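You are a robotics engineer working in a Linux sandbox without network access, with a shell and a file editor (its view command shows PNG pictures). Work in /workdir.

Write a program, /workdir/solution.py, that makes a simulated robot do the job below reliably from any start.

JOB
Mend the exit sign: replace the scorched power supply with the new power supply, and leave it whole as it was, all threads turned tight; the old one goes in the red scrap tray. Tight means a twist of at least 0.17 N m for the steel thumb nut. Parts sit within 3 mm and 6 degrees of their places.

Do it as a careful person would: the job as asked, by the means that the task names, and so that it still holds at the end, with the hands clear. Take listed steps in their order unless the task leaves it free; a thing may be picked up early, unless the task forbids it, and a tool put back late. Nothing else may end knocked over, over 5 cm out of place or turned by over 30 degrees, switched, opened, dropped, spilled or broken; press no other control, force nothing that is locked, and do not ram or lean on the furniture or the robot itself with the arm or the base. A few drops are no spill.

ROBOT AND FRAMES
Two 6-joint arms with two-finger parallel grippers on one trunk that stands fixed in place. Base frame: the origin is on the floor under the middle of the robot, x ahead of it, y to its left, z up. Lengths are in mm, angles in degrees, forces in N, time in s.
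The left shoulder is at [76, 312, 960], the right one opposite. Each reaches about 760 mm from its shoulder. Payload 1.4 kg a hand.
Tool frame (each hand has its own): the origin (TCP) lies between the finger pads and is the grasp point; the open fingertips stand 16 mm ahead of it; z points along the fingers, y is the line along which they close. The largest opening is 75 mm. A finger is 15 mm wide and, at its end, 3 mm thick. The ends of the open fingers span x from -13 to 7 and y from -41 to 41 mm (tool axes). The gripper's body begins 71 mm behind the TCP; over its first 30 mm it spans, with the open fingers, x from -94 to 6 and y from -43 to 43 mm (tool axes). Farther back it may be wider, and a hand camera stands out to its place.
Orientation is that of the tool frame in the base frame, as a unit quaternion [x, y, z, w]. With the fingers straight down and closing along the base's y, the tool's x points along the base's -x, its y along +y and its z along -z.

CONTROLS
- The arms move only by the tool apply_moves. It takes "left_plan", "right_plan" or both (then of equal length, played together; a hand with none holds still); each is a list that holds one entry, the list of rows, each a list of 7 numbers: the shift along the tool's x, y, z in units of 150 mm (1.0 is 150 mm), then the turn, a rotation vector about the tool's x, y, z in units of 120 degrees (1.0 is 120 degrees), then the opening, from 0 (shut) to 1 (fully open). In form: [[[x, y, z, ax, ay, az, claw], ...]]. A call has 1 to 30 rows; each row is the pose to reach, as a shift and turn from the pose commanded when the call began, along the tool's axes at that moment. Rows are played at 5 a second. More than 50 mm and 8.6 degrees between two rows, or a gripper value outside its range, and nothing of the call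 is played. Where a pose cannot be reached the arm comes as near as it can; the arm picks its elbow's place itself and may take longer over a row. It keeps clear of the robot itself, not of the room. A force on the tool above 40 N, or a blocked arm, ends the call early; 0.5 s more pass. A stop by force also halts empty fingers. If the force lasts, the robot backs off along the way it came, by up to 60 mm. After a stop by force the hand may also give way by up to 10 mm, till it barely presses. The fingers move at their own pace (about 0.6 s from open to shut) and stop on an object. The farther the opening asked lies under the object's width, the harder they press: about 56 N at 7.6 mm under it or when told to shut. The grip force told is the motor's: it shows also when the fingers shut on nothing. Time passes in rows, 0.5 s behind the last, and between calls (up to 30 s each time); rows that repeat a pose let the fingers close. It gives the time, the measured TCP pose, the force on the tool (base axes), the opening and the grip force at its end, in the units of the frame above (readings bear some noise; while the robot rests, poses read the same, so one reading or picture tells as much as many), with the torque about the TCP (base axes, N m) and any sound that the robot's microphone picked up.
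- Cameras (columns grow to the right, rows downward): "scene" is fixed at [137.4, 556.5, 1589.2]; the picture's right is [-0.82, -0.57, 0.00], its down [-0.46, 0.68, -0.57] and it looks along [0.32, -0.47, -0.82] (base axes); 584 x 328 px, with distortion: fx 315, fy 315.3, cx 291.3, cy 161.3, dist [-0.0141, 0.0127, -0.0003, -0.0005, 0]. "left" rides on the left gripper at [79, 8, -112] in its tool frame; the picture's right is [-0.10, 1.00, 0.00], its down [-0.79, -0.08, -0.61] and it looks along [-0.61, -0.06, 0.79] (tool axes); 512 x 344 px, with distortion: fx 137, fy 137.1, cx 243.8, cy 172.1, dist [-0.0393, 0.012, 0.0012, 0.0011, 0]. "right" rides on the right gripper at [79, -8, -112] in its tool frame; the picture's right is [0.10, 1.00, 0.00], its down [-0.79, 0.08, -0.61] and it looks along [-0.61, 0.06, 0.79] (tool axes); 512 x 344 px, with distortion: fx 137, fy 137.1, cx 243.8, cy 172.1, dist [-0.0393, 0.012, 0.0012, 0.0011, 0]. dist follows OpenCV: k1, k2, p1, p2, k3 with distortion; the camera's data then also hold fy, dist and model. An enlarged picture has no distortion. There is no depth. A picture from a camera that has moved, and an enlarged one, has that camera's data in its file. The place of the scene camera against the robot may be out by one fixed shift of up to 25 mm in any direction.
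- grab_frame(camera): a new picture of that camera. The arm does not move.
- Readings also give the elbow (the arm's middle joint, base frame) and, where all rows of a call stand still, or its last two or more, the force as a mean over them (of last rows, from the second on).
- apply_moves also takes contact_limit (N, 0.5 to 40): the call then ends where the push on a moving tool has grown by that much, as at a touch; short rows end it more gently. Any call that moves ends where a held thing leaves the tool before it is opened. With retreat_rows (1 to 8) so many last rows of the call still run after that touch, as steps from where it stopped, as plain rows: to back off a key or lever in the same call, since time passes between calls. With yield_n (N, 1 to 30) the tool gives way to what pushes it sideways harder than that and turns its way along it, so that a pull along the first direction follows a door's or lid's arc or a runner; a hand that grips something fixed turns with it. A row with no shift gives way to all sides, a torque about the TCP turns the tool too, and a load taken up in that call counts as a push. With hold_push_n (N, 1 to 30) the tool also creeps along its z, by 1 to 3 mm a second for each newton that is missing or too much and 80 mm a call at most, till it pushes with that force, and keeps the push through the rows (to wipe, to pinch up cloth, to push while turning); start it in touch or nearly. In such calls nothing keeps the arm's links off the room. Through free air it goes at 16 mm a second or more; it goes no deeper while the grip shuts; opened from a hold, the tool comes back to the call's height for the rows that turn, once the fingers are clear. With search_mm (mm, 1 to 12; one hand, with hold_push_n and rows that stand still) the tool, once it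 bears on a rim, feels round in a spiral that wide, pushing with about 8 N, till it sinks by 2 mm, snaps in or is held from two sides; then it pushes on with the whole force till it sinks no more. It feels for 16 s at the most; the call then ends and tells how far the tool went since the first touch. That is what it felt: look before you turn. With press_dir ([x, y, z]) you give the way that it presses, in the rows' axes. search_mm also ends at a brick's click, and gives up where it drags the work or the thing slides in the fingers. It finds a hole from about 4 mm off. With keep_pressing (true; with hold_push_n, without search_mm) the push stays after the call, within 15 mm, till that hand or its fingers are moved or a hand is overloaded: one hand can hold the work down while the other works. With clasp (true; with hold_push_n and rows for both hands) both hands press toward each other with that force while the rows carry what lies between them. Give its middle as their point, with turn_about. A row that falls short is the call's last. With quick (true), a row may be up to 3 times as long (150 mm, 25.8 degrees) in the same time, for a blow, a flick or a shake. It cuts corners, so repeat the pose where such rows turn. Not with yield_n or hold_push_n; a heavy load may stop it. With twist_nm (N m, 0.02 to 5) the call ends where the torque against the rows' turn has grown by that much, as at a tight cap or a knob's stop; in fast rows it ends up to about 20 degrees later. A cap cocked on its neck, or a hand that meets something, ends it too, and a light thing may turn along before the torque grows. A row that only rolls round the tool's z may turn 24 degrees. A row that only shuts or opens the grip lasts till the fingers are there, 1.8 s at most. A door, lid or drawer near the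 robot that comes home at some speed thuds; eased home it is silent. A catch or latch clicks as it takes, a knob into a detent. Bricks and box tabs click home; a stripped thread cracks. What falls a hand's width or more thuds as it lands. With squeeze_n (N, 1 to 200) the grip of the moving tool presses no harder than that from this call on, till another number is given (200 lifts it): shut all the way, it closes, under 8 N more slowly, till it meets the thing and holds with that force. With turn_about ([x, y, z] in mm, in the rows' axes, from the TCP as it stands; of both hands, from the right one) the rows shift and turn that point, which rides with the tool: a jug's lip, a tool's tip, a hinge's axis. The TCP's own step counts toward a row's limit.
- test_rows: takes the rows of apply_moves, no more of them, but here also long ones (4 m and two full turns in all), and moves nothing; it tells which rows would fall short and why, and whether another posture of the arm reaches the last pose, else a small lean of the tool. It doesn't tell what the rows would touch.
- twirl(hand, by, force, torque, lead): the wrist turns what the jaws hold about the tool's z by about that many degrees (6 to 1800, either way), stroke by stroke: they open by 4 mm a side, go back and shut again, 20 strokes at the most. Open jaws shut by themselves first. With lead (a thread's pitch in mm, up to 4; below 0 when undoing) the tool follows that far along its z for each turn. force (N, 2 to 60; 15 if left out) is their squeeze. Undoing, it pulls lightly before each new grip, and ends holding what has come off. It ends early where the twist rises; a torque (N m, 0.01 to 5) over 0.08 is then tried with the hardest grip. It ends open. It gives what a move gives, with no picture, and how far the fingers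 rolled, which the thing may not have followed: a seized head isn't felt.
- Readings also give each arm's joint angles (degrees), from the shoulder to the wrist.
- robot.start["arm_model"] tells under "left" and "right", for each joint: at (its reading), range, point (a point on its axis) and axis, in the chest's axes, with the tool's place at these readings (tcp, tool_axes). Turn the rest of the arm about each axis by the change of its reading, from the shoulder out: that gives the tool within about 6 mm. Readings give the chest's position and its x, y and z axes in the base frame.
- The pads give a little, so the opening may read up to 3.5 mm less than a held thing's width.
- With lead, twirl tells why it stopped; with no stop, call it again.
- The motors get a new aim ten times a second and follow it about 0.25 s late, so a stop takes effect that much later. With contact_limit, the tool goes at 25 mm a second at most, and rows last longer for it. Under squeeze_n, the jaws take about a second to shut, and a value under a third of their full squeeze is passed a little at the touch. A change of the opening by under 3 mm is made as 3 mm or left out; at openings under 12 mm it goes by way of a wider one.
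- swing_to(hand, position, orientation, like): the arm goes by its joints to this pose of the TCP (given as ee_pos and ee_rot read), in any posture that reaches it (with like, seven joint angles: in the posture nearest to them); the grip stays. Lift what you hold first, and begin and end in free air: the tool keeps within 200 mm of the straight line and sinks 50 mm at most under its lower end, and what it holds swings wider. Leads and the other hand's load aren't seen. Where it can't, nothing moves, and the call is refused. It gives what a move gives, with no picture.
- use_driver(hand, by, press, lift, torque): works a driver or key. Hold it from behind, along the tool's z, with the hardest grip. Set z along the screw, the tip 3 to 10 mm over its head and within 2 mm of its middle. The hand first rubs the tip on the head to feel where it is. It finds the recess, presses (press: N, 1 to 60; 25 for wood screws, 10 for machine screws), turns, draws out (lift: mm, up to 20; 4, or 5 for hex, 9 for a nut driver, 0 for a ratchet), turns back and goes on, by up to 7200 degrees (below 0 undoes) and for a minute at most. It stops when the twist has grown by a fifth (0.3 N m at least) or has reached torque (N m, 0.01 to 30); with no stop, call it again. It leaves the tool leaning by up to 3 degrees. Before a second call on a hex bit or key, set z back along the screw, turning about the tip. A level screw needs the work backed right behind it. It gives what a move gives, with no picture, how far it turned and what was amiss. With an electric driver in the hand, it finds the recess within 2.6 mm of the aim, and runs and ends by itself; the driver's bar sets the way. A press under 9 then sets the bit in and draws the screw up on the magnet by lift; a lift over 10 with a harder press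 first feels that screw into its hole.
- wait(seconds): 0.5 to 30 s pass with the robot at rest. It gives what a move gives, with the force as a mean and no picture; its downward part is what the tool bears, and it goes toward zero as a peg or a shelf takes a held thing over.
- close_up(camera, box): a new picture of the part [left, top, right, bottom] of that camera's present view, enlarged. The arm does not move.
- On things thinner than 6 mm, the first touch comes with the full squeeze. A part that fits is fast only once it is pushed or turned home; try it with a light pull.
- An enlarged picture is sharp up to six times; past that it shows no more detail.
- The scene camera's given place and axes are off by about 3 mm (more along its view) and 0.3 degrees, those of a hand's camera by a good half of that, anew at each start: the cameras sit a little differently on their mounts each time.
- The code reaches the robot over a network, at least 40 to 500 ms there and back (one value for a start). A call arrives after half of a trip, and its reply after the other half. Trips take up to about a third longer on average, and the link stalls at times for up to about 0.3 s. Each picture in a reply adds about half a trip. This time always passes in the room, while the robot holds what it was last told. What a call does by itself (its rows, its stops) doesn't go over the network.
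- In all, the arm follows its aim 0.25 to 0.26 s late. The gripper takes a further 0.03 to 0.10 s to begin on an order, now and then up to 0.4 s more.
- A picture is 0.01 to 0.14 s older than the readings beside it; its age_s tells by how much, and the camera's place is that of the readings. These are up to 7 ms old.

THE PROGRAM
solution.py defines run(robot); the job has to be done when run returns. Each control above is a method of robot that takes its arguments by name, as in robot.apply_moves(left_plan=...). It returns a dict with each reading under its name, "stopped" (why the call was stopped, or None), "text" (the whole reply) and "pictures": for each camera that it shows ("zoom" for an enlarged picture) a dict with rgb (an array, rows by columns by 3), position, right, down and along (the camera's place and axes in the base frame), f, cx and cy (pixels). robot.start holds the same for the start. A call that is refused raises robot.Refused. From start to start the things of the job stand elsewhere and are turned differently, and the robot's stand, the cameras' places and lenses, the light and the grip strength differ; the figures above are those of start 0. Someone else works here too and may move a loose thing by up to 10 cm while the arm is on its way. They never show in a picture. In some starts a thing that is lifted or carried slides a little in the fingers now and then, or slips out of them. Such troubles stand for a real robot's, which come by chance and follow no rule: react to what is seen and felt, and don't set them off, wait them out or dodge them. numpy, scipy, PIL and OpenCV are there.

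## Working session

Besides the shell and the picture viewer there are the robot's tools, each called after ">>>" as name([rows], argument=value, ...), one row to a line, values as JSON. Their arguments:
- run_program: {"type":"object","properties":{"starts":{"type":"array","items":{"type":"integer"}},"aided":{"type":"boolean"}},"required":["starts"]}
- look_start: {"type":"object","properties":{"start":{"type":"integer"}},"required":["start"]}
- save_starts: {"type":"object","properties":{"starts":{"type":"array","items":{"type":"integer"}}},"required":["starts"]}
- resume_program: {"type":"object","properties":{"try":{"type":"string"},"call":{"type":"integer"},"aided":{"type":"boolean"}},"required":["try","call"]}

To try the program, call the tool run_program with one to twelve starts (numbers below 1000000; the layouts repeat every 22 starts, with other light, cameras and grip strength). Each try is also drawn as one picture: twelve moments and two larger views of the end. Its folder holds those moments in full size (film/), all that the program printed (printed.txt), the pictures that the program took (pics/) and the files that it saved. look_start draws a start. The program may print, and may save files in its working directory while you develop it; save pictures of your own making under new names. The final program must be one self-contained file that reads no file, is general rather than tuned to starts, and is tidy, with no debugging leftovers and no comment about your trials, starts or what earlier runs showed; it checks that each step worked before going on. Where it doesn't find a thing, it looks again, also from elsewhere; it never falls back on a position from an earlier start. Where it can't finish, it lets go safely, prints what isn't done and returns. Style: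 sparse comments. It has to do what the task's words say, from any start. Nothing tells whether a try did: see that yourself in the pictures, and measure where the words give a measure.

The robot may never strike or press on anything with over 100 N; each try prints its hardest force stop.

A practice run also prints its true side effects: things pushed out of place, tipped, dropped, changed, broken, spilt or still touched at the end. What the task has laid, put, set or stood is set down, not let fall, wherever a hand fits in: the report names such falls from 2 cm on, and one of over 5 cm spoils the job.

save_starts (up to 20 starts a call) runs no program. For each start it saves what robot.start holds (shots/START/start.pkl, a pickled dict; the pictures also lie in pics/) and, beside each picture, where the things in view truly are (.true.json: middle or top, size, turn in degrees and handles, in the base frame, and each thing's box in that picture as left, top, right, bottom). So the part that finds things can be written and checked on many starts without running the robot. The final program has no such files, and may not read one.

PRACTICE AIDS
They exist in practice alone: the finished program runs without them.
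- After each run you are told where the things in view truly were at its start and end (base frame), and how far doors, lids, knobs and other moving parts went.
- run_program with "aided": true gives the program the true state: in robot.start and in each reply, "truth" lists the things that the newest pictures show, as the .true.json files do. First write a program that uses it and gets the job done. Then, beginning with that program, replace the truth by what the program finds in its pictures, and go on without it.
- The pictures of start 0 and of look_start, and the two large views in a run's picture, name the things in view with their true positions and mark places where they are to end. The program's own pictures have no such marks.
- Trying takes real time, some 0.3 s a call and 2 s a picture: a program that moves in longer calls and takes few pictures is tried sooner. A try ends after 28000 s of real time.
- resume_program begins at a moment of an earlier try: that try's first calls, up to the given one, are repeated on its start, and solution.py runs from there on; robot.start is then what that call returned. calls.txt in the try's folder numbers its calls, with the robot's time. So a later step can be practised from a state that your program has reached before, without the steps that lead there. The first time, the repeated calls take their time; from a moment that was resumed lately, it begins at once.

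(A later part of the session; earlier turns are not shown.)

```bash
cd /workdir && cat src/d_arm.py
```

```text
# ---------------------------------------------------------------- the arms

JOINTS = [0, 1, 3, 4, 5, 6]
# How far each joint trails its command: against its motion, and always. Its stiffness in N m per degree.
DRAG = np.array([0.2, 0.82, 0.5, 0.36, 0.3, 0.38])
DROOP = np.array([0.0, -0.15, 0.0, 0.0, 0.0, 0.0])
STIFFNESS = np.radians([70, 70, 70, 10, 10, 10])
# Spread of an arm's unknowns: joint offsets, pose of its base, sag of three joints, place of the tool.
ERROR_SPREAD = np.r_[2, 2, 3, 3.5, 3, 3, 50, 50, 30, 0.2, 0.2, 6, 0.6, 0.6, 0.6, 0.7, 0.7, 0.7]
GEAR_PLAY = np.array([0.14, 0.06, 0.08, 0.14, 0.14, 0.16])
TRUNK = Body([box(-300, 150, -420, 420, 850, 895, OTHER), box(-300, 120, -360, 360, 850, 1020, OTHER)])
# In the tool frame: where the last two axes meet, and the middles of the hand's bulky parts.
WRIST, WRIST_LINK = np.array([-44.5, 0, -166.5, 1]), 74.0
WRIST_MOTOR = Body([disc(0, 0, 32, 38, 98, FINGER, count=8)], turn(y=-90)).cloud(14)
BULGES = np.array([(79, 0, -112, 1), (-70, -25, -85, 1), (-70, 25, -85, 1), (-44, 0, -170, 1)])


class Trouble(Exception):
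    """A step did not work out."""


class Arm:
    """One arm. Poses are the tool's true ones in the sign's frame, unless they are called nominal."""

    def __init__(self, robot, name):
        self.robot, self.name, self.reply = robot, name, robot.start
        self.side = -1 if name == "left" else 1
        model = robot.start["arm_model"][name]
        chest = pose(robot.start["chest position"], np.transpose(robot.start["chest axes"]))
        self.zero = np.array(model["at"])[JOINTS]
        self.limits = np.array(model["range"])[JOINTS] + (2.0, -2.0)
        self.points = apply(chest, np.array(model["point"])[JOINTS])
        self.axes = unit(np.array(model["axis"])[JOINTS] @ chest[:3, :3].T)
        self.home = as_pose(as_vector(chest @ pose(model["tcp"], np.transpose(model["tool_axes"]))))
        upper, fore = unit(np.diff(self.points[1:4], axis=0))
        self.limits[2, 0] = self.zero[2] - np.degrees(np.arccos(upper @ fore)) + 14
        self.lens = Picture(robot.start["pictures"][name])
        self.mount = inv(self.read()) @ self.lens.T
        self.opening, self.in_step, self.heard = 75.0, False, ""
        self.walls = np.full(2, np.inf)
        self.take(robot.start)
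        self.command, self.q_command = self.read(), self.q
        self.set_base(np.eye(4))

    def set_base(self, base):
        self.base, self.correction, self.sightings = base, np.eye(4), []
        self.errors, self.doubt = np.zeros(len(ERROR_SPREAD)), np.diag(ERROR_SPREAD ** 2)

    def read(self):
        return pose(self.reply[self.name + "_ee_pos"], Rotation.from_quat(self.reply[self.name + "_ee_rot"]).as_matrix())

    @property
    def width(self):
        return self.reply[self.name + "_width"]

    @property
    def twist(self):
        return self.reply[self.name + "_wrist_torque"][2]

    @property
    def tool(self):
        return self.forward(self.q)[0] @ self.correction

    @property
    def stand(self):
        """The robot's base frame in the sign's frame."""
        return as_pose(self.errors[6:12]) @ self.base

    def overreach(self, T):
        """How far a pose lies on the other arm's side."""
        return self.side * apply(inv(self.stand), T[..., :3, 3])[..., 1]

    def gripper(self):
        return Body(gripper_solids(round(self.width, 1)), self.tool)

    def nominal(self, q):
        """The tool's pose in the base frame as the robot reckons it, and its Jacobian."""
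        R, t, axes, points = np.eye(3), np.zeros(3), [], []
        for axis, point, angle in zip(self.axes, self.points, q - self.zero):
            axes.append(R @ axis)
            points.append(R @ point + t)
            R = R @ rot(axis * angle)
            t = points[-1] - R @ point
        T = pose(t, R) @ self.home
        return T, np.vstack([np.radians(np.cross(axes, T[:3, 3] - points)).T, np.transpose(axes)])

    def forward(self, q, errors=None):
        e = self.errors if errors is None else errors
        q = q + e[:6]
        q[1:4] += e[12:15] * self.nominal(q)[1][2, 1:4] / 8
        T, J = self.nominal(q)
        base = as_pose(e[6:12]) @ self.base
        return base @ T @ pose(e[15:18]), (base[:3, :3] @ J.reshape(2, 3, 6)).reshape(6, 6)

    def link_angles(self, T):
        """The angles of the links, elbow up, for nominal poses."""
        wrist = (T @ WRIST)[..., :3] - self.points[0]
        out = unit(wrist * (1, 1, 0))
        side, up = np.cross((0, 0, 1), out), np.array([0, 0, 1])
        along = [(T[..., :3, 2] * axis).sum(-1) for axis in (out, side, -up)]
        pitch = np.arctan2(along[0], along[2])
        across = np.cos(pitch)[..., None] * out + np.sin(pitch)[..., None] * up
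        shoulder = self.points[1] - self.points[0]
        r = norm(wrist[..., :2]) - WRIST_LINK * np.sin(pitch) - norm(shoulder[:2])
        h = wrist[..., 2] + WRIST_LINK * np.cos(pitch) - shoulder[2]
        upper, fore = norm(np.diff(self.points[1:4], axis=0))
        bend = np.arccos(np.clip((r * r + h * h - upper ** 2 - fore ** 2) / (2 * upper * fore), -1, 1))
        lean = np.arctan2(r, h) - np.arctan2(fore * np.sin(bend), upper + fore * np.cos(bend))
        roll = np.arctan2((T[..., :3, 1] * across).sum(-1), -(T[..., :3, 0] * across).sum(-1))
        return np.degrees(np.stack([np.arctan2(out[..., 1], out[..., 0]), lean, bend, -pitch - lean - bend,
                                    np.arcsin(np.clip(along[1], -1, 1)), -roll], -1)) * (self.side, 1, 1, 1, -self.side, -self.side)

    def hull(self, T, points):
        """Where points that ride with the tool lie at a pose, and those of the wrist's motor, which does not roll with it."""
        roll = self.link_angles(inv(self.stand) @ T)[5] * self.side
        return apply(T, np.vstack([points, apply(pose(WRIST[:3]) @ turn(z=-roll), WRIST_MOTOR)]))

    def posture(self, T):
        """Joint angles for poses, to about a degree."""
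        return self.zero + self.link_angles(inv(self.stand) @ T) - self.link_angles(self.home) - self.errors[:6]

    def solve(self, T):
        q = self.posture(T)
        for _ in range(8):
            at, J = self.forward(q)
            miss = gap(at, T)
            if np.abs(miss).max() < 0.02:
                return q
            q = np.clip(q + np.linalg.solve(J.T @ J + 1e-4 * np.eye(6), J.T @ miss), *self.limits.T)
        raise Trouble(f"a pose is out of the {self.name} arm's reach")

    def strain(self, T):
        """Grows as poses near the joints' limits, the trunk or the walls; infinite where they can't be held."""
        q = self.posture(T)
        bulges = np.swapaxes(T @ BULGES.T, -1, -2)[..., :3]
        free = np.minimum(TRUNK.distance(apply(inv(self.stand), bulges)) - 42, (self.walls - bulges[..., :2]).min(-1) - 55)
        room = np.concatenate([np.minimum(q - self.limits[:, 0], self.limits[:, 1] - q), free.min(-1)[..., None] / 3], -1)
        barred = (room.min(-1) < 2.5) | (bulges[..., 2].min(-1) < 36)
        return np.where(barred, np.inf, (np.maximum(14 - room, 0) ** 2).sum(-1) / 10)

    def spread(self):
        """How far the tool may be from where it is thought to be."""
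        at, J = self.forward(self.q)
        slope = np.column_stack([gap(at, self.forward(self.q, self.errors + 0.01 * d)[0]) / 0.01
                                 for d in np.eye(len(self.errors))])
        return 1.3 * np.sqrt(np.diag(slope @ self.doubt @ slope.T) + ((J * GEAR_PLAY) ** 2).sum(1))

    def learn(self, seen, covariance):
        """Refits the arm's errors to all the poses at which the tool has been seen."""
        J = self.forward(self.q)[1] * GEAR_PLAY
        whiten = inv(np.linalg.cholesky(J @ J.T + 6 * covariance + np.diag([0.05] * 3 + [0.003] * 3)))
        self.sightings = [s for s in self.sightings if np.abs(s[0] - self.q).max() > 5][-20:] + [(self.q, seen, whiten)]

        def residuals(e):
            return np.concatenate([W @ gap(self.forward(q, e)[0], T) for q, T, W in self.sightings] + [e / ERROR_SPREAD])

        for _ in range(3 if len(self.sightings) < 4 else 1):
            r = residuals(self.errors)
            slope = np.column_stack([(residuals(self.errors + 0.01 * d) - r) / 0.01 for d in np.eye(len(self.errors))])
            self.doubt = inv(slope.T @ slope)
            self.errors = self.errors - self.doubt @ slope.T @ r

    def take(self, reply):
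        self.reply = reply
        self.heard += str(reply.get("heard") or "")
        angles = np.array(reply[self.name + "_joint angles"])[JOINTS]
        at, J = self.nominal(angles)
        weight = np.r_[3.0, 3.0, 3.0, 8.0, 8.0, 8.0]
        self.q = angles + np.linalg.lstsq(np.vstack([J * weight[:, None], 12 * np.eye(6)]),
                                          np.r_[gap(at, self.read()) * weight, np.zeros(6)], rcond=None)[0]

    def swing(self, q):
        """Goes by the joints, which also makes the robot's commanded pose known."""
        T = self.nominal(q)[0]
        try:
            self.take(self.robot.swing_to(hand=self.name, position=T[:3, 3].tolist(), like=np.insert(q, 2, 0).tolist(),
                                          orientation=Rotation.from_matrix(T[:3, :3]).as_quat().tolist()))
        except self.robot.Refused as refusal:
            raise Trouble(str(refusal))
        self.settle(q)
        self.in_step = True

    def settle(self, q):
        """Notes what the robot is commanded to after a call that should have ended at q."""
        stop = self.reply["stopped"] or next((key for key in self.reply if "out of reach" in key), None)
        self.q_command = self.q if stop else q
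        self.command = self.nominal(self.q_command)[0]
        if stop:
            self.in_step = False
            raise Trouble(stop)

    def play(self, commands, opening=None, **options):
        """Sets the fingers, then sends joint commands as rows."""
        before = self.q_command
        poses = []
        if opening not in (None, self.opening):
            self.opening, poses = opening, [before]
        for q in commands:
            step = gap(self.nominal(before)[0], self.nominal(q)[0])
            count = int(np.ceil(max(norm(step[:3]) / 45, norm(step[3:]) / 8.2, 0.01)))
            poses += [before + (q - before) * k / count for k in range(1, count + 1)]
            before = q
        while poses:
            steps = [as_vector(inv(self.command) @ self.nominal(q)[0]) for q in poses[:30]]
            rows = [[*(step[:3] / 150).tolist(), *(step[3:] / 120).tolist(), float(self.opening / 75)]
                    for step in itertools.takewhile(lambda step: norm(step[3:]) < 170, steps)]
            try:
                self.take(self.robot.apply_moves(**{self.name + "_plan": [rows]}, **options))
            except self.robot.Refused as refusal:
                raise Trouble(str(refusal))
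            self.settle(poses[len(rows) - 1])
            poses = poses[len(rows):]

    def follow(self, path, **options):
        """Goes through joint angles, one row each, leading each joint by its drag and easing off at the end."""
        path = [self.q, *path]
        path[-1:] = [path[-1] + s * (path[-2] - path[-1]) for s in (0.4, 0.1, 0)]
        lead, commands = np.clip(self.q_command - self.q - DROOP, -DRAG, DRAG), []
        for before, q in zip(path, path[1:]):
            lead = np.clip(lead + 6 * (q - before), -DRAG, DRAG)
            commands.append(q + lead + DROOP)
        self.play(commands, **options)

    def trace(self, q, poses, pace):
        """Joint angles, row by row, on straight lines from q through the poses."""
        path = []
        for A, B in zip([self.forward(q)[0], *poses], poses):
            step = gap(A, B)
            count = int(max(norm(step[:3]) / pace, norm(step[3:]) / 7.5)) + 1
            path += [self.solve(pose(A[:3, 3] + s * step[:3], rot(s * step[3:]) @ A[:3, :3]))
                     for s in np.arange(1, count + 1) / count]
        return path

    def move(self, *poses, pace=8.0, **options):
        self.follow(self.trace(self.q, [T @ inv(self.correction) for T in poses], pace), **options)

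    def rise(self, height, pace=8.0):
        self.move(shift(z=height) @ self.tool, pace=pace)

    def slopes(self, point):
        """The Jacobian of a point that rides with the tool."""
        J = self.forward(self.q)[1]
        return np.vstack([J[:3] + np.radians(np.cross(J[3:].T, point - self.tool[:3, 3])).T, J[3:]])

    def tap(self, point, miss, high, low):
        """Hops by the shoulder up to one height and down to another, while the wrist makes up for a miss."""
        J, shoulder = self.slopes(point), np.eye(6)[1]
        aim = self.q_command + np.r_[0, 0, 0, np.linalg.solve(J[[0, 1, 5], 3:], miss[[0, 1, 5]])]
        aim[1] = self.q[1] + DROOP[1]
        up = [aim + shoulder * ((high - point[2]) / J[2, 1] - DRAG[1])] * 3
        self.play(up + [aim + shoulder * ((z - point[2]) / J[2, 1] + DRAG[1]) for z in np.linspace(high, low, 5)])

    def press(self, point, force):
        """Presses down (N) at a point that something holds still."""
        give = -force * np.degrees(self.slopes(point)[2]) / 1000 / STIFFNESS
        self.play(np.linspace(self.q_command, self.q + DROOP + give + DRAG * np.clip(3 * give, -1, 1), 5)[1:])

    def grip(self, opening, **options):
        self.play([], opening, **options)

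    def picture(self, points=None):
        """An undistorted picture from the hand's camera that frames those of the points that are in view."""
        size = self.lens.size
        self.lens.T = self.tool @ self.mount
        uv, zoom = np.array([(0, 0), size]), 1.0
        if points is not None and self.lens.shows(points, 0).any():
            points = points[self.lens.shows(points, 0)]
            uv, zoom = self.lens.project(points), np.clip(self.lens.pixel_size(points).mean() / 0.35, 2, 6)
        half = size / 2 * np.clip((np.ptp(uv, axis=0) / size).max() + 0.06, 1 / zoom, 0.95)
        centre = np.clip((uv.min(0) + uv.max(0)) / 2, half, size - half)
        frame = [int(round(v)) for v in (*(centre - half), *(centre + half))]
        picture = Picture(self.robot.close_up(camera=self.name, box=frame)["pictures"]["zoom"])
        picture.T = self.lens.T
        return picture
```

```bash
cd /workdir && cat src/e_bench.py
```

```text
# ---------------------------------------------------------------- the bench and what lies on it

CELL = 3.0
FLOOR = np.stack(np.meshgrid(np.arange(-540, 541, CELL), np.arange(-330, 241, CELL), 0.0, indexing="ij"), -1)[:, :, 0]
FLOOR_POINTS = FLOOR[20:-20:20, 20::20].reshape(-1, 3)
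BOARD_POINTS = Body(BOARD[:1]).cloud(20)
WALL = [box(-5000, 5000, -5000, 5000, 900, 910, WHITE, traced=False)]
Guess = collections.namedtuple("Guess", "merit share lie T")
Guess = collections.namedtuple("Guess", "merit share lie T id", defaults=[0])  #DEV


def cells(points):
    index = np.round((points[..., :2] - FLOOR[0, 0, :2]) / CELL).astype(int)
    return tuple(np.clip(index[..., k], 0, FLOOR.shape[k] - 1) for k in (0, 1))


def relief(bodies, below=np.inf):
    """A height map of the bodies, or of their solids that reach below a height."""
    heights = np.zeros(FLOOR.shape[:2], np.float32)
    solids = [apply(body.T, solid.corners) for body in bodies for solid in body.solids]
    for corners in sorted(solids, key=lambda corners: corners[:, 2].max()):
        if corners[:, 2].min() < below:
            outline = cv2.convexHull(np.column_stack(cells(corners)[::-1]).astype(np.int32))
            cv2.fillConvexPoly(heights, outline, float(corners[:, 2].max()))
    return heights


def widen(heights, by):
    size = 2 * int(round(by / CELL)) + 1
    return cv2.dilate(heights, cv2.getStructuringElement(cv2.MORPH_ELLIPSE, (size, size)))


def depth_into(mask):
    return CELL * cv2.distanceTransform(mask.astype(np.uint8), cv2.DIST_L2, 5)


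def guess_heights(mask):
    """Unknown things count as the taller the wider they are, and broad ones behind the sign as rising to the back."""
    depth = depth_into(mask)
    broad = mask & (widen(depth, 24) > 12) & (FLOOR[..., 1] > 66) & (np.abs(FLOOR[..., 0]) < 345)
    behind = CELL * np.cumsum(np.maximum.accumulate(broad, axis=1), axis=1, dtype=np.float32)
    return np.clip(np.maximum(np.minimum(5 * (depth - CELL), 60 + 2 * depth), 3 * widen(behind, 9)), 0, 310)


def blobs(mask, least=6):
    """The pixels of each connected patch, the largest first."""
    _, labels, stats, _ = cv2.connectedComponentsWithStats(mask.astype(np.uint8))
    return [np.argwhere(labels == k)[:, ::-1] for k in 1 + np.argsort(-stats[1:, 4])[:30] if stats[k, 4] >= least]


def rectangle(points):
    """Middle, sides (the longer first) and yaw of the smallest level rectangle round the points."""
    middle, sides, yaw = cv2.minAreaRect(points[:, :2].astype(np.float32))
    return np.r_[middle, points[0, 2]], np.sort(sides)[::-1], yaw + 90 * (sides[0] < sides[1])


class Bench:
    """Keeps track of the sign, the loose parts and the free room, by the hands' cameras."""

    def __init__(self, robot):
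        self.arms = [Arm(robot, "left"), Arm(robot, "right")]
        ends = {"left": shift(-STUD_X, 0, DECK), "right": shift(STUD_X, 0, DECK) @ turn(z=180)}
        self.nuts = [Part(f"{side} thumb nut", NUT, end @ shift(z=CLAMP_HEIGHT), STEEL, 11.0, (0,), STUD_TOP, 0.4)
                     for side, end in ends.items()]
        self.clamps = [Part(f"{side} end clamp", CLAMP, end, BLACK, 30.0, (0, 6), STUD_TOP, 1.0) for side, end in ends.items()]
        self.hood = Part("hood", HOOD, shift(z=DECK), GREEN, 24.0, (10, 30, 50), RIB_TOP, 2.0)
        self.old = Part("scorched supply", SCORCHED, shift(z=POCKET), BROWN, 16.5, (0, 10, 20), DECK)
        self.new = Part("new supply", SUPPLY, shift(z=POCKET), BLUE, 16.5, (0, 10, 20), DECK, 1.5)
        self.tray = Part("scrap tray", TRAY, np.eye(4), RED)
        self.parts = [self.hood, *self.clamps, *self.nuts, self.old, self.tray, self.new]
        self.tray.found = self.new.found = False
        self.bare, self.taken = np.zeros((2,) + FLOOR.shape[:2], bool)
        self.clutter = np.zeros(FLOOR.shape[:2], np.float32)

    def resting(self, but=()):
        return [part for part in self.parts if part.found and not part.arm and part not in but]

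    def held(self, arm):
        return [part for part in self.parts if part.arm is arm]

    def hands(self):
        return [body for arm in self.arms for body in (arm.gripper(), *self.held(arm))]

    def around(self, part):
        bench = BENCH[:1] if part and (part.T[1, 3] > 50 or not part.found) else BENCH
        return [Body(bench), Body(BOARD)] + [body for body in self.resting() + self.hands() if body is not part]

    def heights(self, but=()):
        return np.maximum(relief([Body(BOARD)] + self.resting(but)), self.clutter)

    def other(self, arm):
        return self.arms[arm is self.arms[0]]

    def calibrate(self, arm):
        """Finds how the camera sits on the hand from the outline of the open fingers."""
        picture = arm.picture(apply(arm.tool, [(0, 0, -5)]))
        fit = Fit([picture], [arm.gripper()], arm.tool, (2, 2, 2, 0.15, 0.15, 0.15), 5, [Body(WALL, picture.T)])
        if fit.share > 0.5:
            arm.mount = inv(fit.D @ arm.tool) @ picture.T
        snap(fit, "fingers")  #DEV

    def find_sign(self, arm):
        """Looks for the green hood, and from the sign's edges finds where the arm stands."""
        arm.set_base(np.eye(4))
        wide = arm.picture()
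        eye = wide.T[:3, 3]
        tint = wide.features - np.median(wide.features, (0, 1))
        green = cv2.morphologyEx(np.uint8((tint[..., 1] < -0.4) & (tint[..., 2] < 0.25)), cv2.MORPH_CLOSE, np.ones((3, 3)))
        sign = [Body(BOARD), self.hood, *self.clamps, *self.nuts]
        for pixels in blobs(green, 25)[:4]:
            middle, sides, yaw = rectangle(wide.on_level(pixels, eye[2] - 250))
            way = (middle - eye) * 235 / sides[0]
            yaw = -90 + wrap(yaw + 90, 180)
            guesses = [pose(eye + scale * way) @ turn(z=yaw) @ shift(z=-50) for scale in (1, 0.94, 1.06, 0.88, 1.12, 1.2)]
            if not 120 < -way[2] < 600:
                continue
            picture = arm.picture(apply(guesses[0], BOARD_POINTS * 1.15 + (0, 0, 40)))
            for guess in guesses:
                fit = Fit([picture], [body.moved(guess) for body in sign], guess, (30, 30, 30, 3, 3, 10), 30,
                          [arm.gripper()], [Body(BENCH, guess)])
                snap(fit, "find")  #DEV
                if fit.share > 0.7 and fit.count > 80:
                    seen = inv(fit.D @ guess) @ arm.tool
                    arm.set_base(level(pose(seen[:3, 3], seen[:3, :3] @ arm.tool[:3, :3].T)) @ pose(-arm.tool[:3, 3]))
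                    arm.learn(seen, np.diag([4, 4, 4, 0.1, 0.1, 0.1]))
                    return self.look(arm) is not None
        return False

    def look(self, arm, *points):
        """A picture of the sign and the points. It is sure if the sign in it has told where the hand truly is."""
        arm.correction = np.eye(4)
        picture = arm.picture(np.vstack([BOARD_POINTS, *points]))
        own = [arm.gripper(), *self.held(arm)]
        marks = [Body(BOARD)] + [part for part in (self.hood, self.old) if part.is_home()]
        rest = [Body(BENCH)] + self.resting(marks) + [self.other(arm).gripper(), *self.held(self.other(arm))]
        spread = arm.spread()
        within = 2 * norm(spread[:3]) + norm(spread[3:]) * norm(arm.tool[:3, 3]) / 40
        fit = best_fit([picture], marks, pose(arm.tool[:3, 3]), [(spread * k, within * k) for k in (1, 3)], own, rest)
        picture.sure = fit.share > 0.62 and fit.count > 25
        snap(fit, "look", arm.name, spread, gap(arm.tool, inv(fit.D) @ arm.tool))  #DEV
        if picture.sure:
            seen = inv(fit.D) @ arm.tool
            arm.learn(seen, fit.covariance)
            arm.correction = inv(arm.tool) @ seen
            picture.T = seen @ arm.mount
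        return picture

    def measure(self, part, pictures, *ranges):
        """Corrects a part's pose by its edges; False where the pictures don't show it there."""
        fit = best_fit(pictures, [part], part.arm.tool @ shift(z=10) if part.arm else part.T, ranges, self.around(part))
        snap(fit, part.name, gap(part.T, fit.D @ part.T))  #DEV
        if fit.share < (0.38 if part.shape is NUT and not part.arm else 0.52) or fit.count < 10:
            return False
        part.T = fit.D @ part.T
        return True

    def tint(self, picture):
        """The picture's colours, with its brightness and colour cast taken out."""
        eye, spots = picture.T[:3, 3], FLOOR[30:-30:3, 52:-66:3].reshape(-1, 3)
        spots = spots[picture.shows(spots) & np.isinf(cast(self.around(None)[1:], eye, unit(spots - eye))[0])]
        if not len(spots):
            raise Trouble("the bench is not in view")
        return picture.features + LOOK[TABLE] - np.median(sample(picture.features, picture.project(spots)), 0)

    def patches(self, part, picture):
        """Unexplained patches of a part's colour: how unlike the part each is, and its pose on what lies under it."""
        size, eye = np.sort(np.ptp(part.points[:, :2], axis=0))[::-1], picture.T[:3, 3]
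        rays = picture.rays(np.indices(picture.size).T)
        depth, surface = (a.reshape(rays.shape[:2]) for a in cast(self.around(part), eye, rays.reshape(-1, 3)))
        tint = self.tint(picture)
        own, known = (norm((tint - LOOK[material]) / SPREAD[material]) for material in (part.material, surface // 2))
        alike = norm((LOOK - LOOK[part.material]) / (SPREAD + SPREAD[part.material])) < 0.9
        match = (own < np.minimum(known, 2.8)) & (cv2.dilate(np.uint8(alike[surface // 2]), np.ones((3, 3))) == 0)
        match = cv2.morphologyEx(np.uint8(match), cv2.MORPH_CLOSE, np.ones((3, 3)))
        for pixels in blobs(cv2.morphologyEx(match, cv2.MORPH_OPEN, np.ones((2, 2)))):
            under = np.median((eye[2] + depth * rays[..., 2])[pixels[:, 1], pixels[:, 0]])
            middle, sides, yaw = rectangle(picture.on_level(pixels, under + part.height * 0.6))
            if abs(middle[0]) < 560 and under < STUD_TOP:
                odd = norm(np.log(sides / (size + part.height / 2))) + norm(middle - [part.T[:3, 3], eye]).sum() / 800
                yield odd + self.clutter[cells(middle)] / 200, shift(*middle[:2], under) @ turn(z=yaw)

    def identify(self, part, place, arms):
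        """The best guess of how and where a part lies near a place."""
        around, frame = self.around(part), apply(place, part.points * 1.6)
        pictures, guesses = [arms[0].picture(frame)], []
        ground = -widen(-relief([Body(BOARD), *self.resting()]), 3)

        def landed(lie, T):
            """The pose at which the part, moved along the line of sight, comes down on something."""
            sight = pictures[0].T[:3, 3] - T[:3, 3]
            steps = np.arange(20, -20, -0.5)[:, None] * sight / sight[2]
            touches = headroom(Body(laid(part.shape, lie), T).corners() + steps[:, None], ground) < 0.3
            return T if norm(T[:2, 3] - part.home[:2, 3]) < 5 or not touches[-1] else pose(steps[touches.argmax()]) @ T

        def consider(lie, T, spread=(15, 15, 1, 0.3, 0.3, 20)):
            fits = [Fit([picture], [Body(laid(part.shape, lie), T)], T, spread, spread[0] + 4, around) for picture in pictures]
            share, count, sought = np.transpose([(fit.share, fit.count, fit.sought) for fit in fits])
            T = landed(lie, fits[0].D @ T)
            doubt = 0.03 * (lie != UPRIGHT) + 0.08 * (tilt_of(T) > 1)
            merit = np.average(share, weights=sought) + 0.15 * np.log1p(count.sum()) - doubt
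            guesses.append(Guess(merit, share[0] * (count[0] > 12), lie, T))
            guesses[-1] = guesses[-1]._replace(id=fits[0].id)  #DEV

        def best(count):
            kinds = {}
            for guess in sorted(guesses, key=lambda guess: -guess.merit):
                kinds.setdefault((guess.lie, round(yaw_of(guess.T) / 20)), guess)
            return list(kinds.values())[:count]

        for lie in [UPRIGHT] + LIES.get(part.material, []):
            ends = Body(laid(part.shape, lie)).corners()[:, 0]
            for yaw in range(0, 30 if part.shape is NUT and lie[1] % 180 == 0 else 360, 30):
                consider(lie, place @ turn(z=yaw) @ shift(-(ends.min() + ends.max()) / 2))
            if lie == UPRIGHT and best(1)[0].share > 0.87:
                return best(1)[0]
        # The place may be that of one end only, and the part may lean on something.
        for guess, by in itertools.product(best(4), (-0.4, -0.2, 0.2, 0.4)):
            consider(guess.lie, guess.T @ shift(by * part.length))
        for guess, yaw in itertools.product(best(4), (90, 180, 270)):
            consider(guess.lie, guess.T @ turn(z=yaw))
        for guess, tilt in itertools.product(best(4), ((0, 0), (20, 0), (-20, 0), (0, 20), (0, -20))):
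            consider(guess.lie, guess.T @ shift(z=part.height / 2 + 4) @ turn(*tilt) @ shift(z=-part.height / 2), (8, 8, 4, 10, 10, 15))
        pictures += [arm.picture(frame) for arm in arms[1:]]
        finalists, guesses = best(8), []
        for guess in finalists:
            consider(guess.lie, guess.T, (2, 2, 1, 0.1, 0.1, 2))
        dbg("rivals", [(round(float(g.merit), 2), g.lie, round(yaw_of(g.T))) for g in best(3)])  #DEV
        return best(1)[0]

    def find(self, part, views):
        """Looks for a part from close up: at the likeliest patches, and where it was last. True if it is found."""
        patches = sorted(((*patch, arm) for arm, wide in views for patch in self.patches(part, wide)), key=lambda patch: patch[0])
        leads = [(arm, place) for _, place, arm in patches[:6]]
        leads[2:2] = [(arm, part.home if part.over_home(part.T) else level(part.T)) for arm, _ in views]
        for arm, place in leads:
            guess = self.identify(part, place, [arm] + [other for other, _ in views if other is not arm])
            dbg("find", part.name, [(round(float(guess.share), 2), guess.lie, guess.id, as_vector(guess.T).round())], tru(part))  #DEV
            if guess.share > 0.66:
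                part.lay(guess.lie)
                part.T, part.found = guess.T, True
                if part.solids is SUPPLY:
                    self.read_label(arm.picture(apply(part.T, part.points)))
                break
        return part.found

    def read_label(self, picture):
        """Turns the supply's frame so that its label reads along x (the upper line is the longer); True if it had to."""
        x, y = np.meshgrid(np.r_[-22.5:-16.5:0.5, 17:23:0.5], np.arange(1.5, 6.5, 0.5))
        ends = np.c_[x.ravel(), y.ravel(), np.full(x.size, SUPPLY_HEIGHT)]
        lines, eye = np.array([apply(self.new.T @ turn(z=yaw), ends) for yaw in (0, 180)]), picture.T[:3, 3]
        seen = np.all([picture.shows(line) & np.isinf(cast(self.hands(), eye, unit(line - eye))[0]) for line in lines], 0)
        upper, lower = sample(picture.features, picture.project(lines))[:, seen, 0].sum(1) / x.size
        dbg("label", upper, lower)  #DEV
        if upper > lower + 0.02:
            self.new.T = self.new.T @ turn(z=180)
        return upper > lower + 0.02

    def chart(self, pictures):
        """Updates the map of the bench: where it is bare, and where other things stand."""
        bare, taken = np.zeros((2,) + FLOOR.shape[:2], bool)
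        for picture in pictures:
            eye = picture.T[:3, 3]
            depth = cast(self.around(None)[1:], eye, unit(FLOOR - eye).reshape(-1, 3))[0]
            in_view = picture.shows(FLOOR) & np.isinf(depth).reshape(FLOOR.shape[:2])
            plain = norm((sample(self.tint(picture), picture.project(FLOOR)) - LOOK[TABLE]) / SPREAD[TABLE]) < 2.6
            bare |= in_view & plain
            taken |= (depth_into(in_view) > 10) & ~plain
        self.taken = (self.taken | taken) & ~bare
        self.bare = cv2.medianBlur(np.uint8((self.bare | bare) & ~self.taken), 3) > 0
        behind_front = np.cumsum(depth_into(self.bare) > 15, axis=1) > 0
        known = widen(relief(self.resting()), 6) > 0
        self.clutter = guess_heights(self.taken & ~self.bare & ~known & behind_front)
        # Walls may stand where the bench ends, at the right and at the back.
        walls = np.percentile(FLOOR[self.bare][:, :2], 99.5, axis=0)
        self.clutter[(FLOOR[..., :2] > walls - 6).any(-1)] = 1000
        for arm in self.arms:
            arm.walls = walls
```

```bash
cd /workdir && cat src/f_plan.py
```

```text
# ---------------------------------------------------------------- planning

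PITCHES = (5, 12, 20, 25, 30, 35, 40)
RIGHTING_PITCHES = (-30, -26, 5, 20, 30, 38, 42)
LEANS = (0, -7, 7, -14, 14, -21, 21, -28, 28)
REGRASP_COST = 8.0
STROKE_STEP = 7


def headroom(points, heights):
    return (points[..., 2] - heights[cells(points)]).min(-1)


class Planner(Bench):
    """Chooses hands, grips, places on the bench and ways between them."""

    def __init__(self, robot):
        super().__init__(robot)
        self.reserved, self.failed_holds = [], []

    def spots(self, part):
        """Free places on the bench for a part, and what speaks against each."""
        kept = [body for owner, body in self.reserved if owner is not part]
        free = (self.bare | (widen(relief([part], below=5), 9) > 0)) & (np.maximum(self.heights([part]), relief(kept, below=55)) == 0)
        room = depth_into(free)
        middles = FLOOR[::4, ::4][room[::4, ::4] > part.width / 2 + 6]
        places, costs = [], []
        for yaw in range(0, 360, 30 if part.round else 15):
            clear = room[cells(middles[:, None] + apply(turn(z=yaw), part.points[part.points[:, 2] > part.height - 2]))].min(1)
            places += [pose(middle) @ turn(z=yaw) for middle in middles[clear > 7]]
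            costs += list((np.maximum(26 - clear, 0) ** 2 / 60 + norm(middles - part.home[:3, 3]) / 60)[clear > 7])
        return np.reshape(places, (-1, 4, 4)), np.array(costs)

    def spots_in_tray(self, part):
        walls = widen(relief([self.tray]), 9)
        places = [level(self.tray.T) @ shift(x, y, TRAY_FLOOR) @ turn(z=yaw)
                  for x in (-24, -12, 0, 12, 24) for y in (-40, -20, 0, 20, 40) for yaw in range(0, 360, 15)]
        places = np.array([T for T in places if headroom(apply(T, part.points), walls) > -3])
        return places, norm(places[:, :2, 3] - self.tray.T[:2, 3]) / 15

    def spots_to_right(self, part):
        """Poses just over the bench in which a tipped part is turned back so far that it settles on its next face."""
        places, costs = self.spots(part)
        back = turn(*-np.clip(part.lie[:2], (-60, -68), (60, 68))) @ shift(z=-part.height / 2)
        return places @ shift(z=(10 if part.lie[0] else 3) - apply(back, part.points)[:, 2].min()) @ back, 2 * costs

    def crowding(self, part, but=()):
        """A function that tells how near an arm's hand at a pose, open for the part, comes to other things."""
        heights = self.heights([part, *but])
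        near, far = widen(heights, (part.opening - part.width) / 8), widen(heights, 9)
        points = gripper_points(part.opening)
        margin = np.r_[np.clip(-points[:, 2] / 5, 0, 10), np.full(len(WRIST_MOTOR), 10)][:, None] * (0, 0, 1)

        def cost(arm, tool):
            at = arm.hull(tool, points)
            return np.inf if headroom(at - margin / 3, near) < 0 else 3.0 * (headroom(at - margin, far) < 0)
        return cost

    def plan(self, part, goals, but=()):
        """The cheapest way to one of the goals, as legs (arm, grasp, place), with a rest on the bench if need be."""
        for slack in (22, 8):
            part.opening = min(round(part.width) + slack, 75)
            cost, legs = self.cheapest(part, *goals, np.zeros((0, 4, 4)), np.zeros(0), but)
            if cost > REGRASP_COST + 2:
                cost, legs = self.cheapest(part, *goals, *self.spots(part), but)
            if legs:
                dbg("plan", part.name, cost, slack, [(a.name, g[:3, 3].round(), round(180 - tilt_of(g)), p[:2, 3].round(), round(yaw_of(p)), round(bearing(-(p @ g)[:, 1]))) for a, g, p in legs])  #DEV
                return legs
        self.reserved = []
        raise Trouble(f"there is no way to move the {part.name}")

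    def cheapest(self, part, goals, goal_costs, spots, spot_costs, but):
        def effort(arm, tools):
            to_sign = -tools[:, :2, 3] / np.maximum(norm(tools[:, :2, 3]), 100)[:, None]
            strain = arm.strain(tools) + arm.strain(shift(z=max(part.rim - part.home[2, 3], 30) + 12) @ tools)
            averted = norm(to_sign) + (to_sign * unit(tools[:, :2, 0])).sum(1)
            return strain / 2 + 2 * averted + np.maximum(arm.overreach(tools) - 80, 0) / 40

        places, crowding = np.concatenate([[part.T], goals, spots]), self.crowding(part, but)
        holds, table = [], []
        yaws, pitches = range(0, 360, 30) if part.round else (-90, 90), RIGHTING_PITCHES if part.tipped else PITCHES
        for arm, yaw, pitch, (k, along) in itertools.product(self.arms, yaws, pitches, enumerate(part.grip_places)):
            # A part may be picked with the hand leaning sideways, but is not seated from such a grip.
            grasps = np.array([turn(z=yaw) @ hand((0, -along, part.grip_height), 0, pitch, lean) for lean in LEANS])
            picks = effort(arm, part.T @ grasps) + np.abs(LEANS) * (3 if part.is_home() else 1.5)
            picks += [crowding(arm, tool) if np.isfinite(pick) else 0 for pick, tool in zip(picks, part.T @ grasps)]
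            for lean in {0, picks.argmin()}:
                grasp = grasps[lean]
                mistrust = sum(5 * np.exp(-norm(gap(failed, grasp)) / 40) for one, failed in self.failed_holds if one is arm)
                holds.append((arm, grasp))
                table.append(effort(arm, places @ grasp) + (pitch - 20) ** 2 / 150 + k / 2 + abs(LEANS[lean]) + mistrust)
                if lean and any(part.over_home(goal) for goal in goals[:1]):
                    table[-1][1:1 + len(goals)] = np.inf
        table, checked = np.array(table), set()
        if part.arm:
            holds.append((part.arm, inv(part.place)))
            table = np.vstack([table, effort(part.arm, places @ inv(part.place))])
            table[:-1, 0], table[-1, 0] = np.inf, 0
            checked.add((len(holds) - 1, 0))
        while True:
            leave, arrive = table[:, 0], table[:, 1:1 + len(goals)] + goal_costs
            finish = arrive.min(1, initial=np.inf)
            first, second = (table[:, 1 + len(goals):] + end[:, None] for end in (leave, finish))
            direct, relay = leave + finish, first.min(0) + second.min(0) + spot_costs + REGRASP_COST
            cost, last, legs = relay.min(initial=direct.min()), direct.argmin(), []
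            if np.isinf(cost):
                return cost, legs
            if cost < direct.min():
                spot = relay.argmin()
                last, legs = second[:, spot].argmin(), [(first[:, spot].argmin(), 1 + len(goals) + spot)]
            legs.append((last, 1 + arrive[last].argmin()))
            unchecked = {(legs[0][0], 0), (last, legs[0][1]), *legs} - checked
            if not unchecked:
                return cost, [(*holds[hold], places[place]) for hold, place in legs]
            for hold, place in unchecked:
                table[hold, place] += crowding(holds[hold][0], places[place] @ holds[hold][1])
            checked |= unchecked

    def reserve(self, part, legs):
        """Keeps the room free that these legs will need."""
        start = part.T
        for _, grasp, place in legs:
            bodies = [Body(part.solids, place)] + [Body(gripper_solids(part.opening), T @ grasp) for T in (start, place)]
            self.reserved += [(part, body) for body in bodies]
            start = place

    def stroke(self, nut):
        """The arm, the pitch and the yaws of the hand that give the longest easy stroke on a nut."""
        crowding, yaws = self.crowding(nut), np.arange(-140, 141, STROKE_STEP)
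        point, best = apply(nut.home, (0, 0, nut.grip_height)), (np.inf,)
        for arm, pitch in itertools.product(self.arms, PITCHES):
            tools = np.array([hand(point, yaw, pitch) for yaw in yaws])
            costs = np.maximum(arm.strain(tools), arm.strain(shift(z=20) @ tools)) + [crowding(arm, tool) for tool in tools]
            costs += (pitch - 20) ** 2 / 300 + np.abs(yaws - 45 * np.sign(point[0])) / 100 - 8
            for a, b in itertools.combinations(range(len(yaws) + 1), 2):
                if 5 < b - a <= 22 and costs[a:b].sum() < best[0]:
                    best = costs[a:b].sum(), arm, pitch, yaws[a:b]
        if np.isinf(best[0]):
            raise Trouble("no hand can turn the thumb nut")
        dbg("stroke", best[0], best[1].name, best[2], best[3][[0, -1]])  #DEV
        return best[1:]

    def route(self, arm, goal):
        """Joint angles up, across and down to a pose: as low as clears everything, and round by the front if need be."""
        ends, wide = [arm.forward(arm.q)[0], goal], widen(self.heights(), 12)
        maps = wide, np.maximum(np.minimum(wide, STUD_TOP + 3), self.clutter)
        loads = [apply(part.place, part.points) for part in self.held(arm)]
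        points = np.vstack([gripper_points(round(max(arm.width, arm.opening))), *loads])
        _, front, low = np.minimum(*ends)[:3, 3]
        # Each way: its cost, how far back and how high it runs, how far it rises over its ends, and if it passes close.
        ways = [(rise + cost + 200 * close, front + aside, low + rise, lift, close)
                for rise in range(0, 300, 8) for close in (0, 1) for cost, aside, lift in (
                    (0, np.inf, 300), (60, 0, 300), (80, -50, 300), (100, -100, 300), (110, -50, 24), (120, -100, 24))]
        for _, y, z, lift, close in sorted(ways):
            over = [shift(z=np.clip(z - T[2, 3], 0, lift)) @ T for T in ends]
            stops = [over[0], *[shift(0, y - T[1, 3], max(z - T[2, 3], 0)) @ T for T in ends if T[1, 3] > y], over[1]]
            if any(headroom(arm.hull(T, points), maps[close]) <= 9 for T in stops):
                continue
            with contextlib.suppress(Trouble):
                across = [arm.q if z <= ends[0][2, 3] else arm.solve(stops[0])]
                for A, B in zip(stops, stops[1:]):
                    count = 2 * int(norm(gap(A, B) * (1, 1, 1, 3, 3, 3)) / 22) + 3
                    across += list(np.linspace(across[-1], arm.solve(B), count)[1:])
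                if all(headroom(arm.hull(arm.forward(q)[0], points), maps[close]) > 9 for q in across):
                    dbg("route", y, z, lift, close)  #DEV
                    return arm.trace(arm.q, over[:1], 12) + across[::2] + arm.trace(across[-1], [goal], 12)
        raise Trouble(f"the {arm.name} hand's way is blocked")
```

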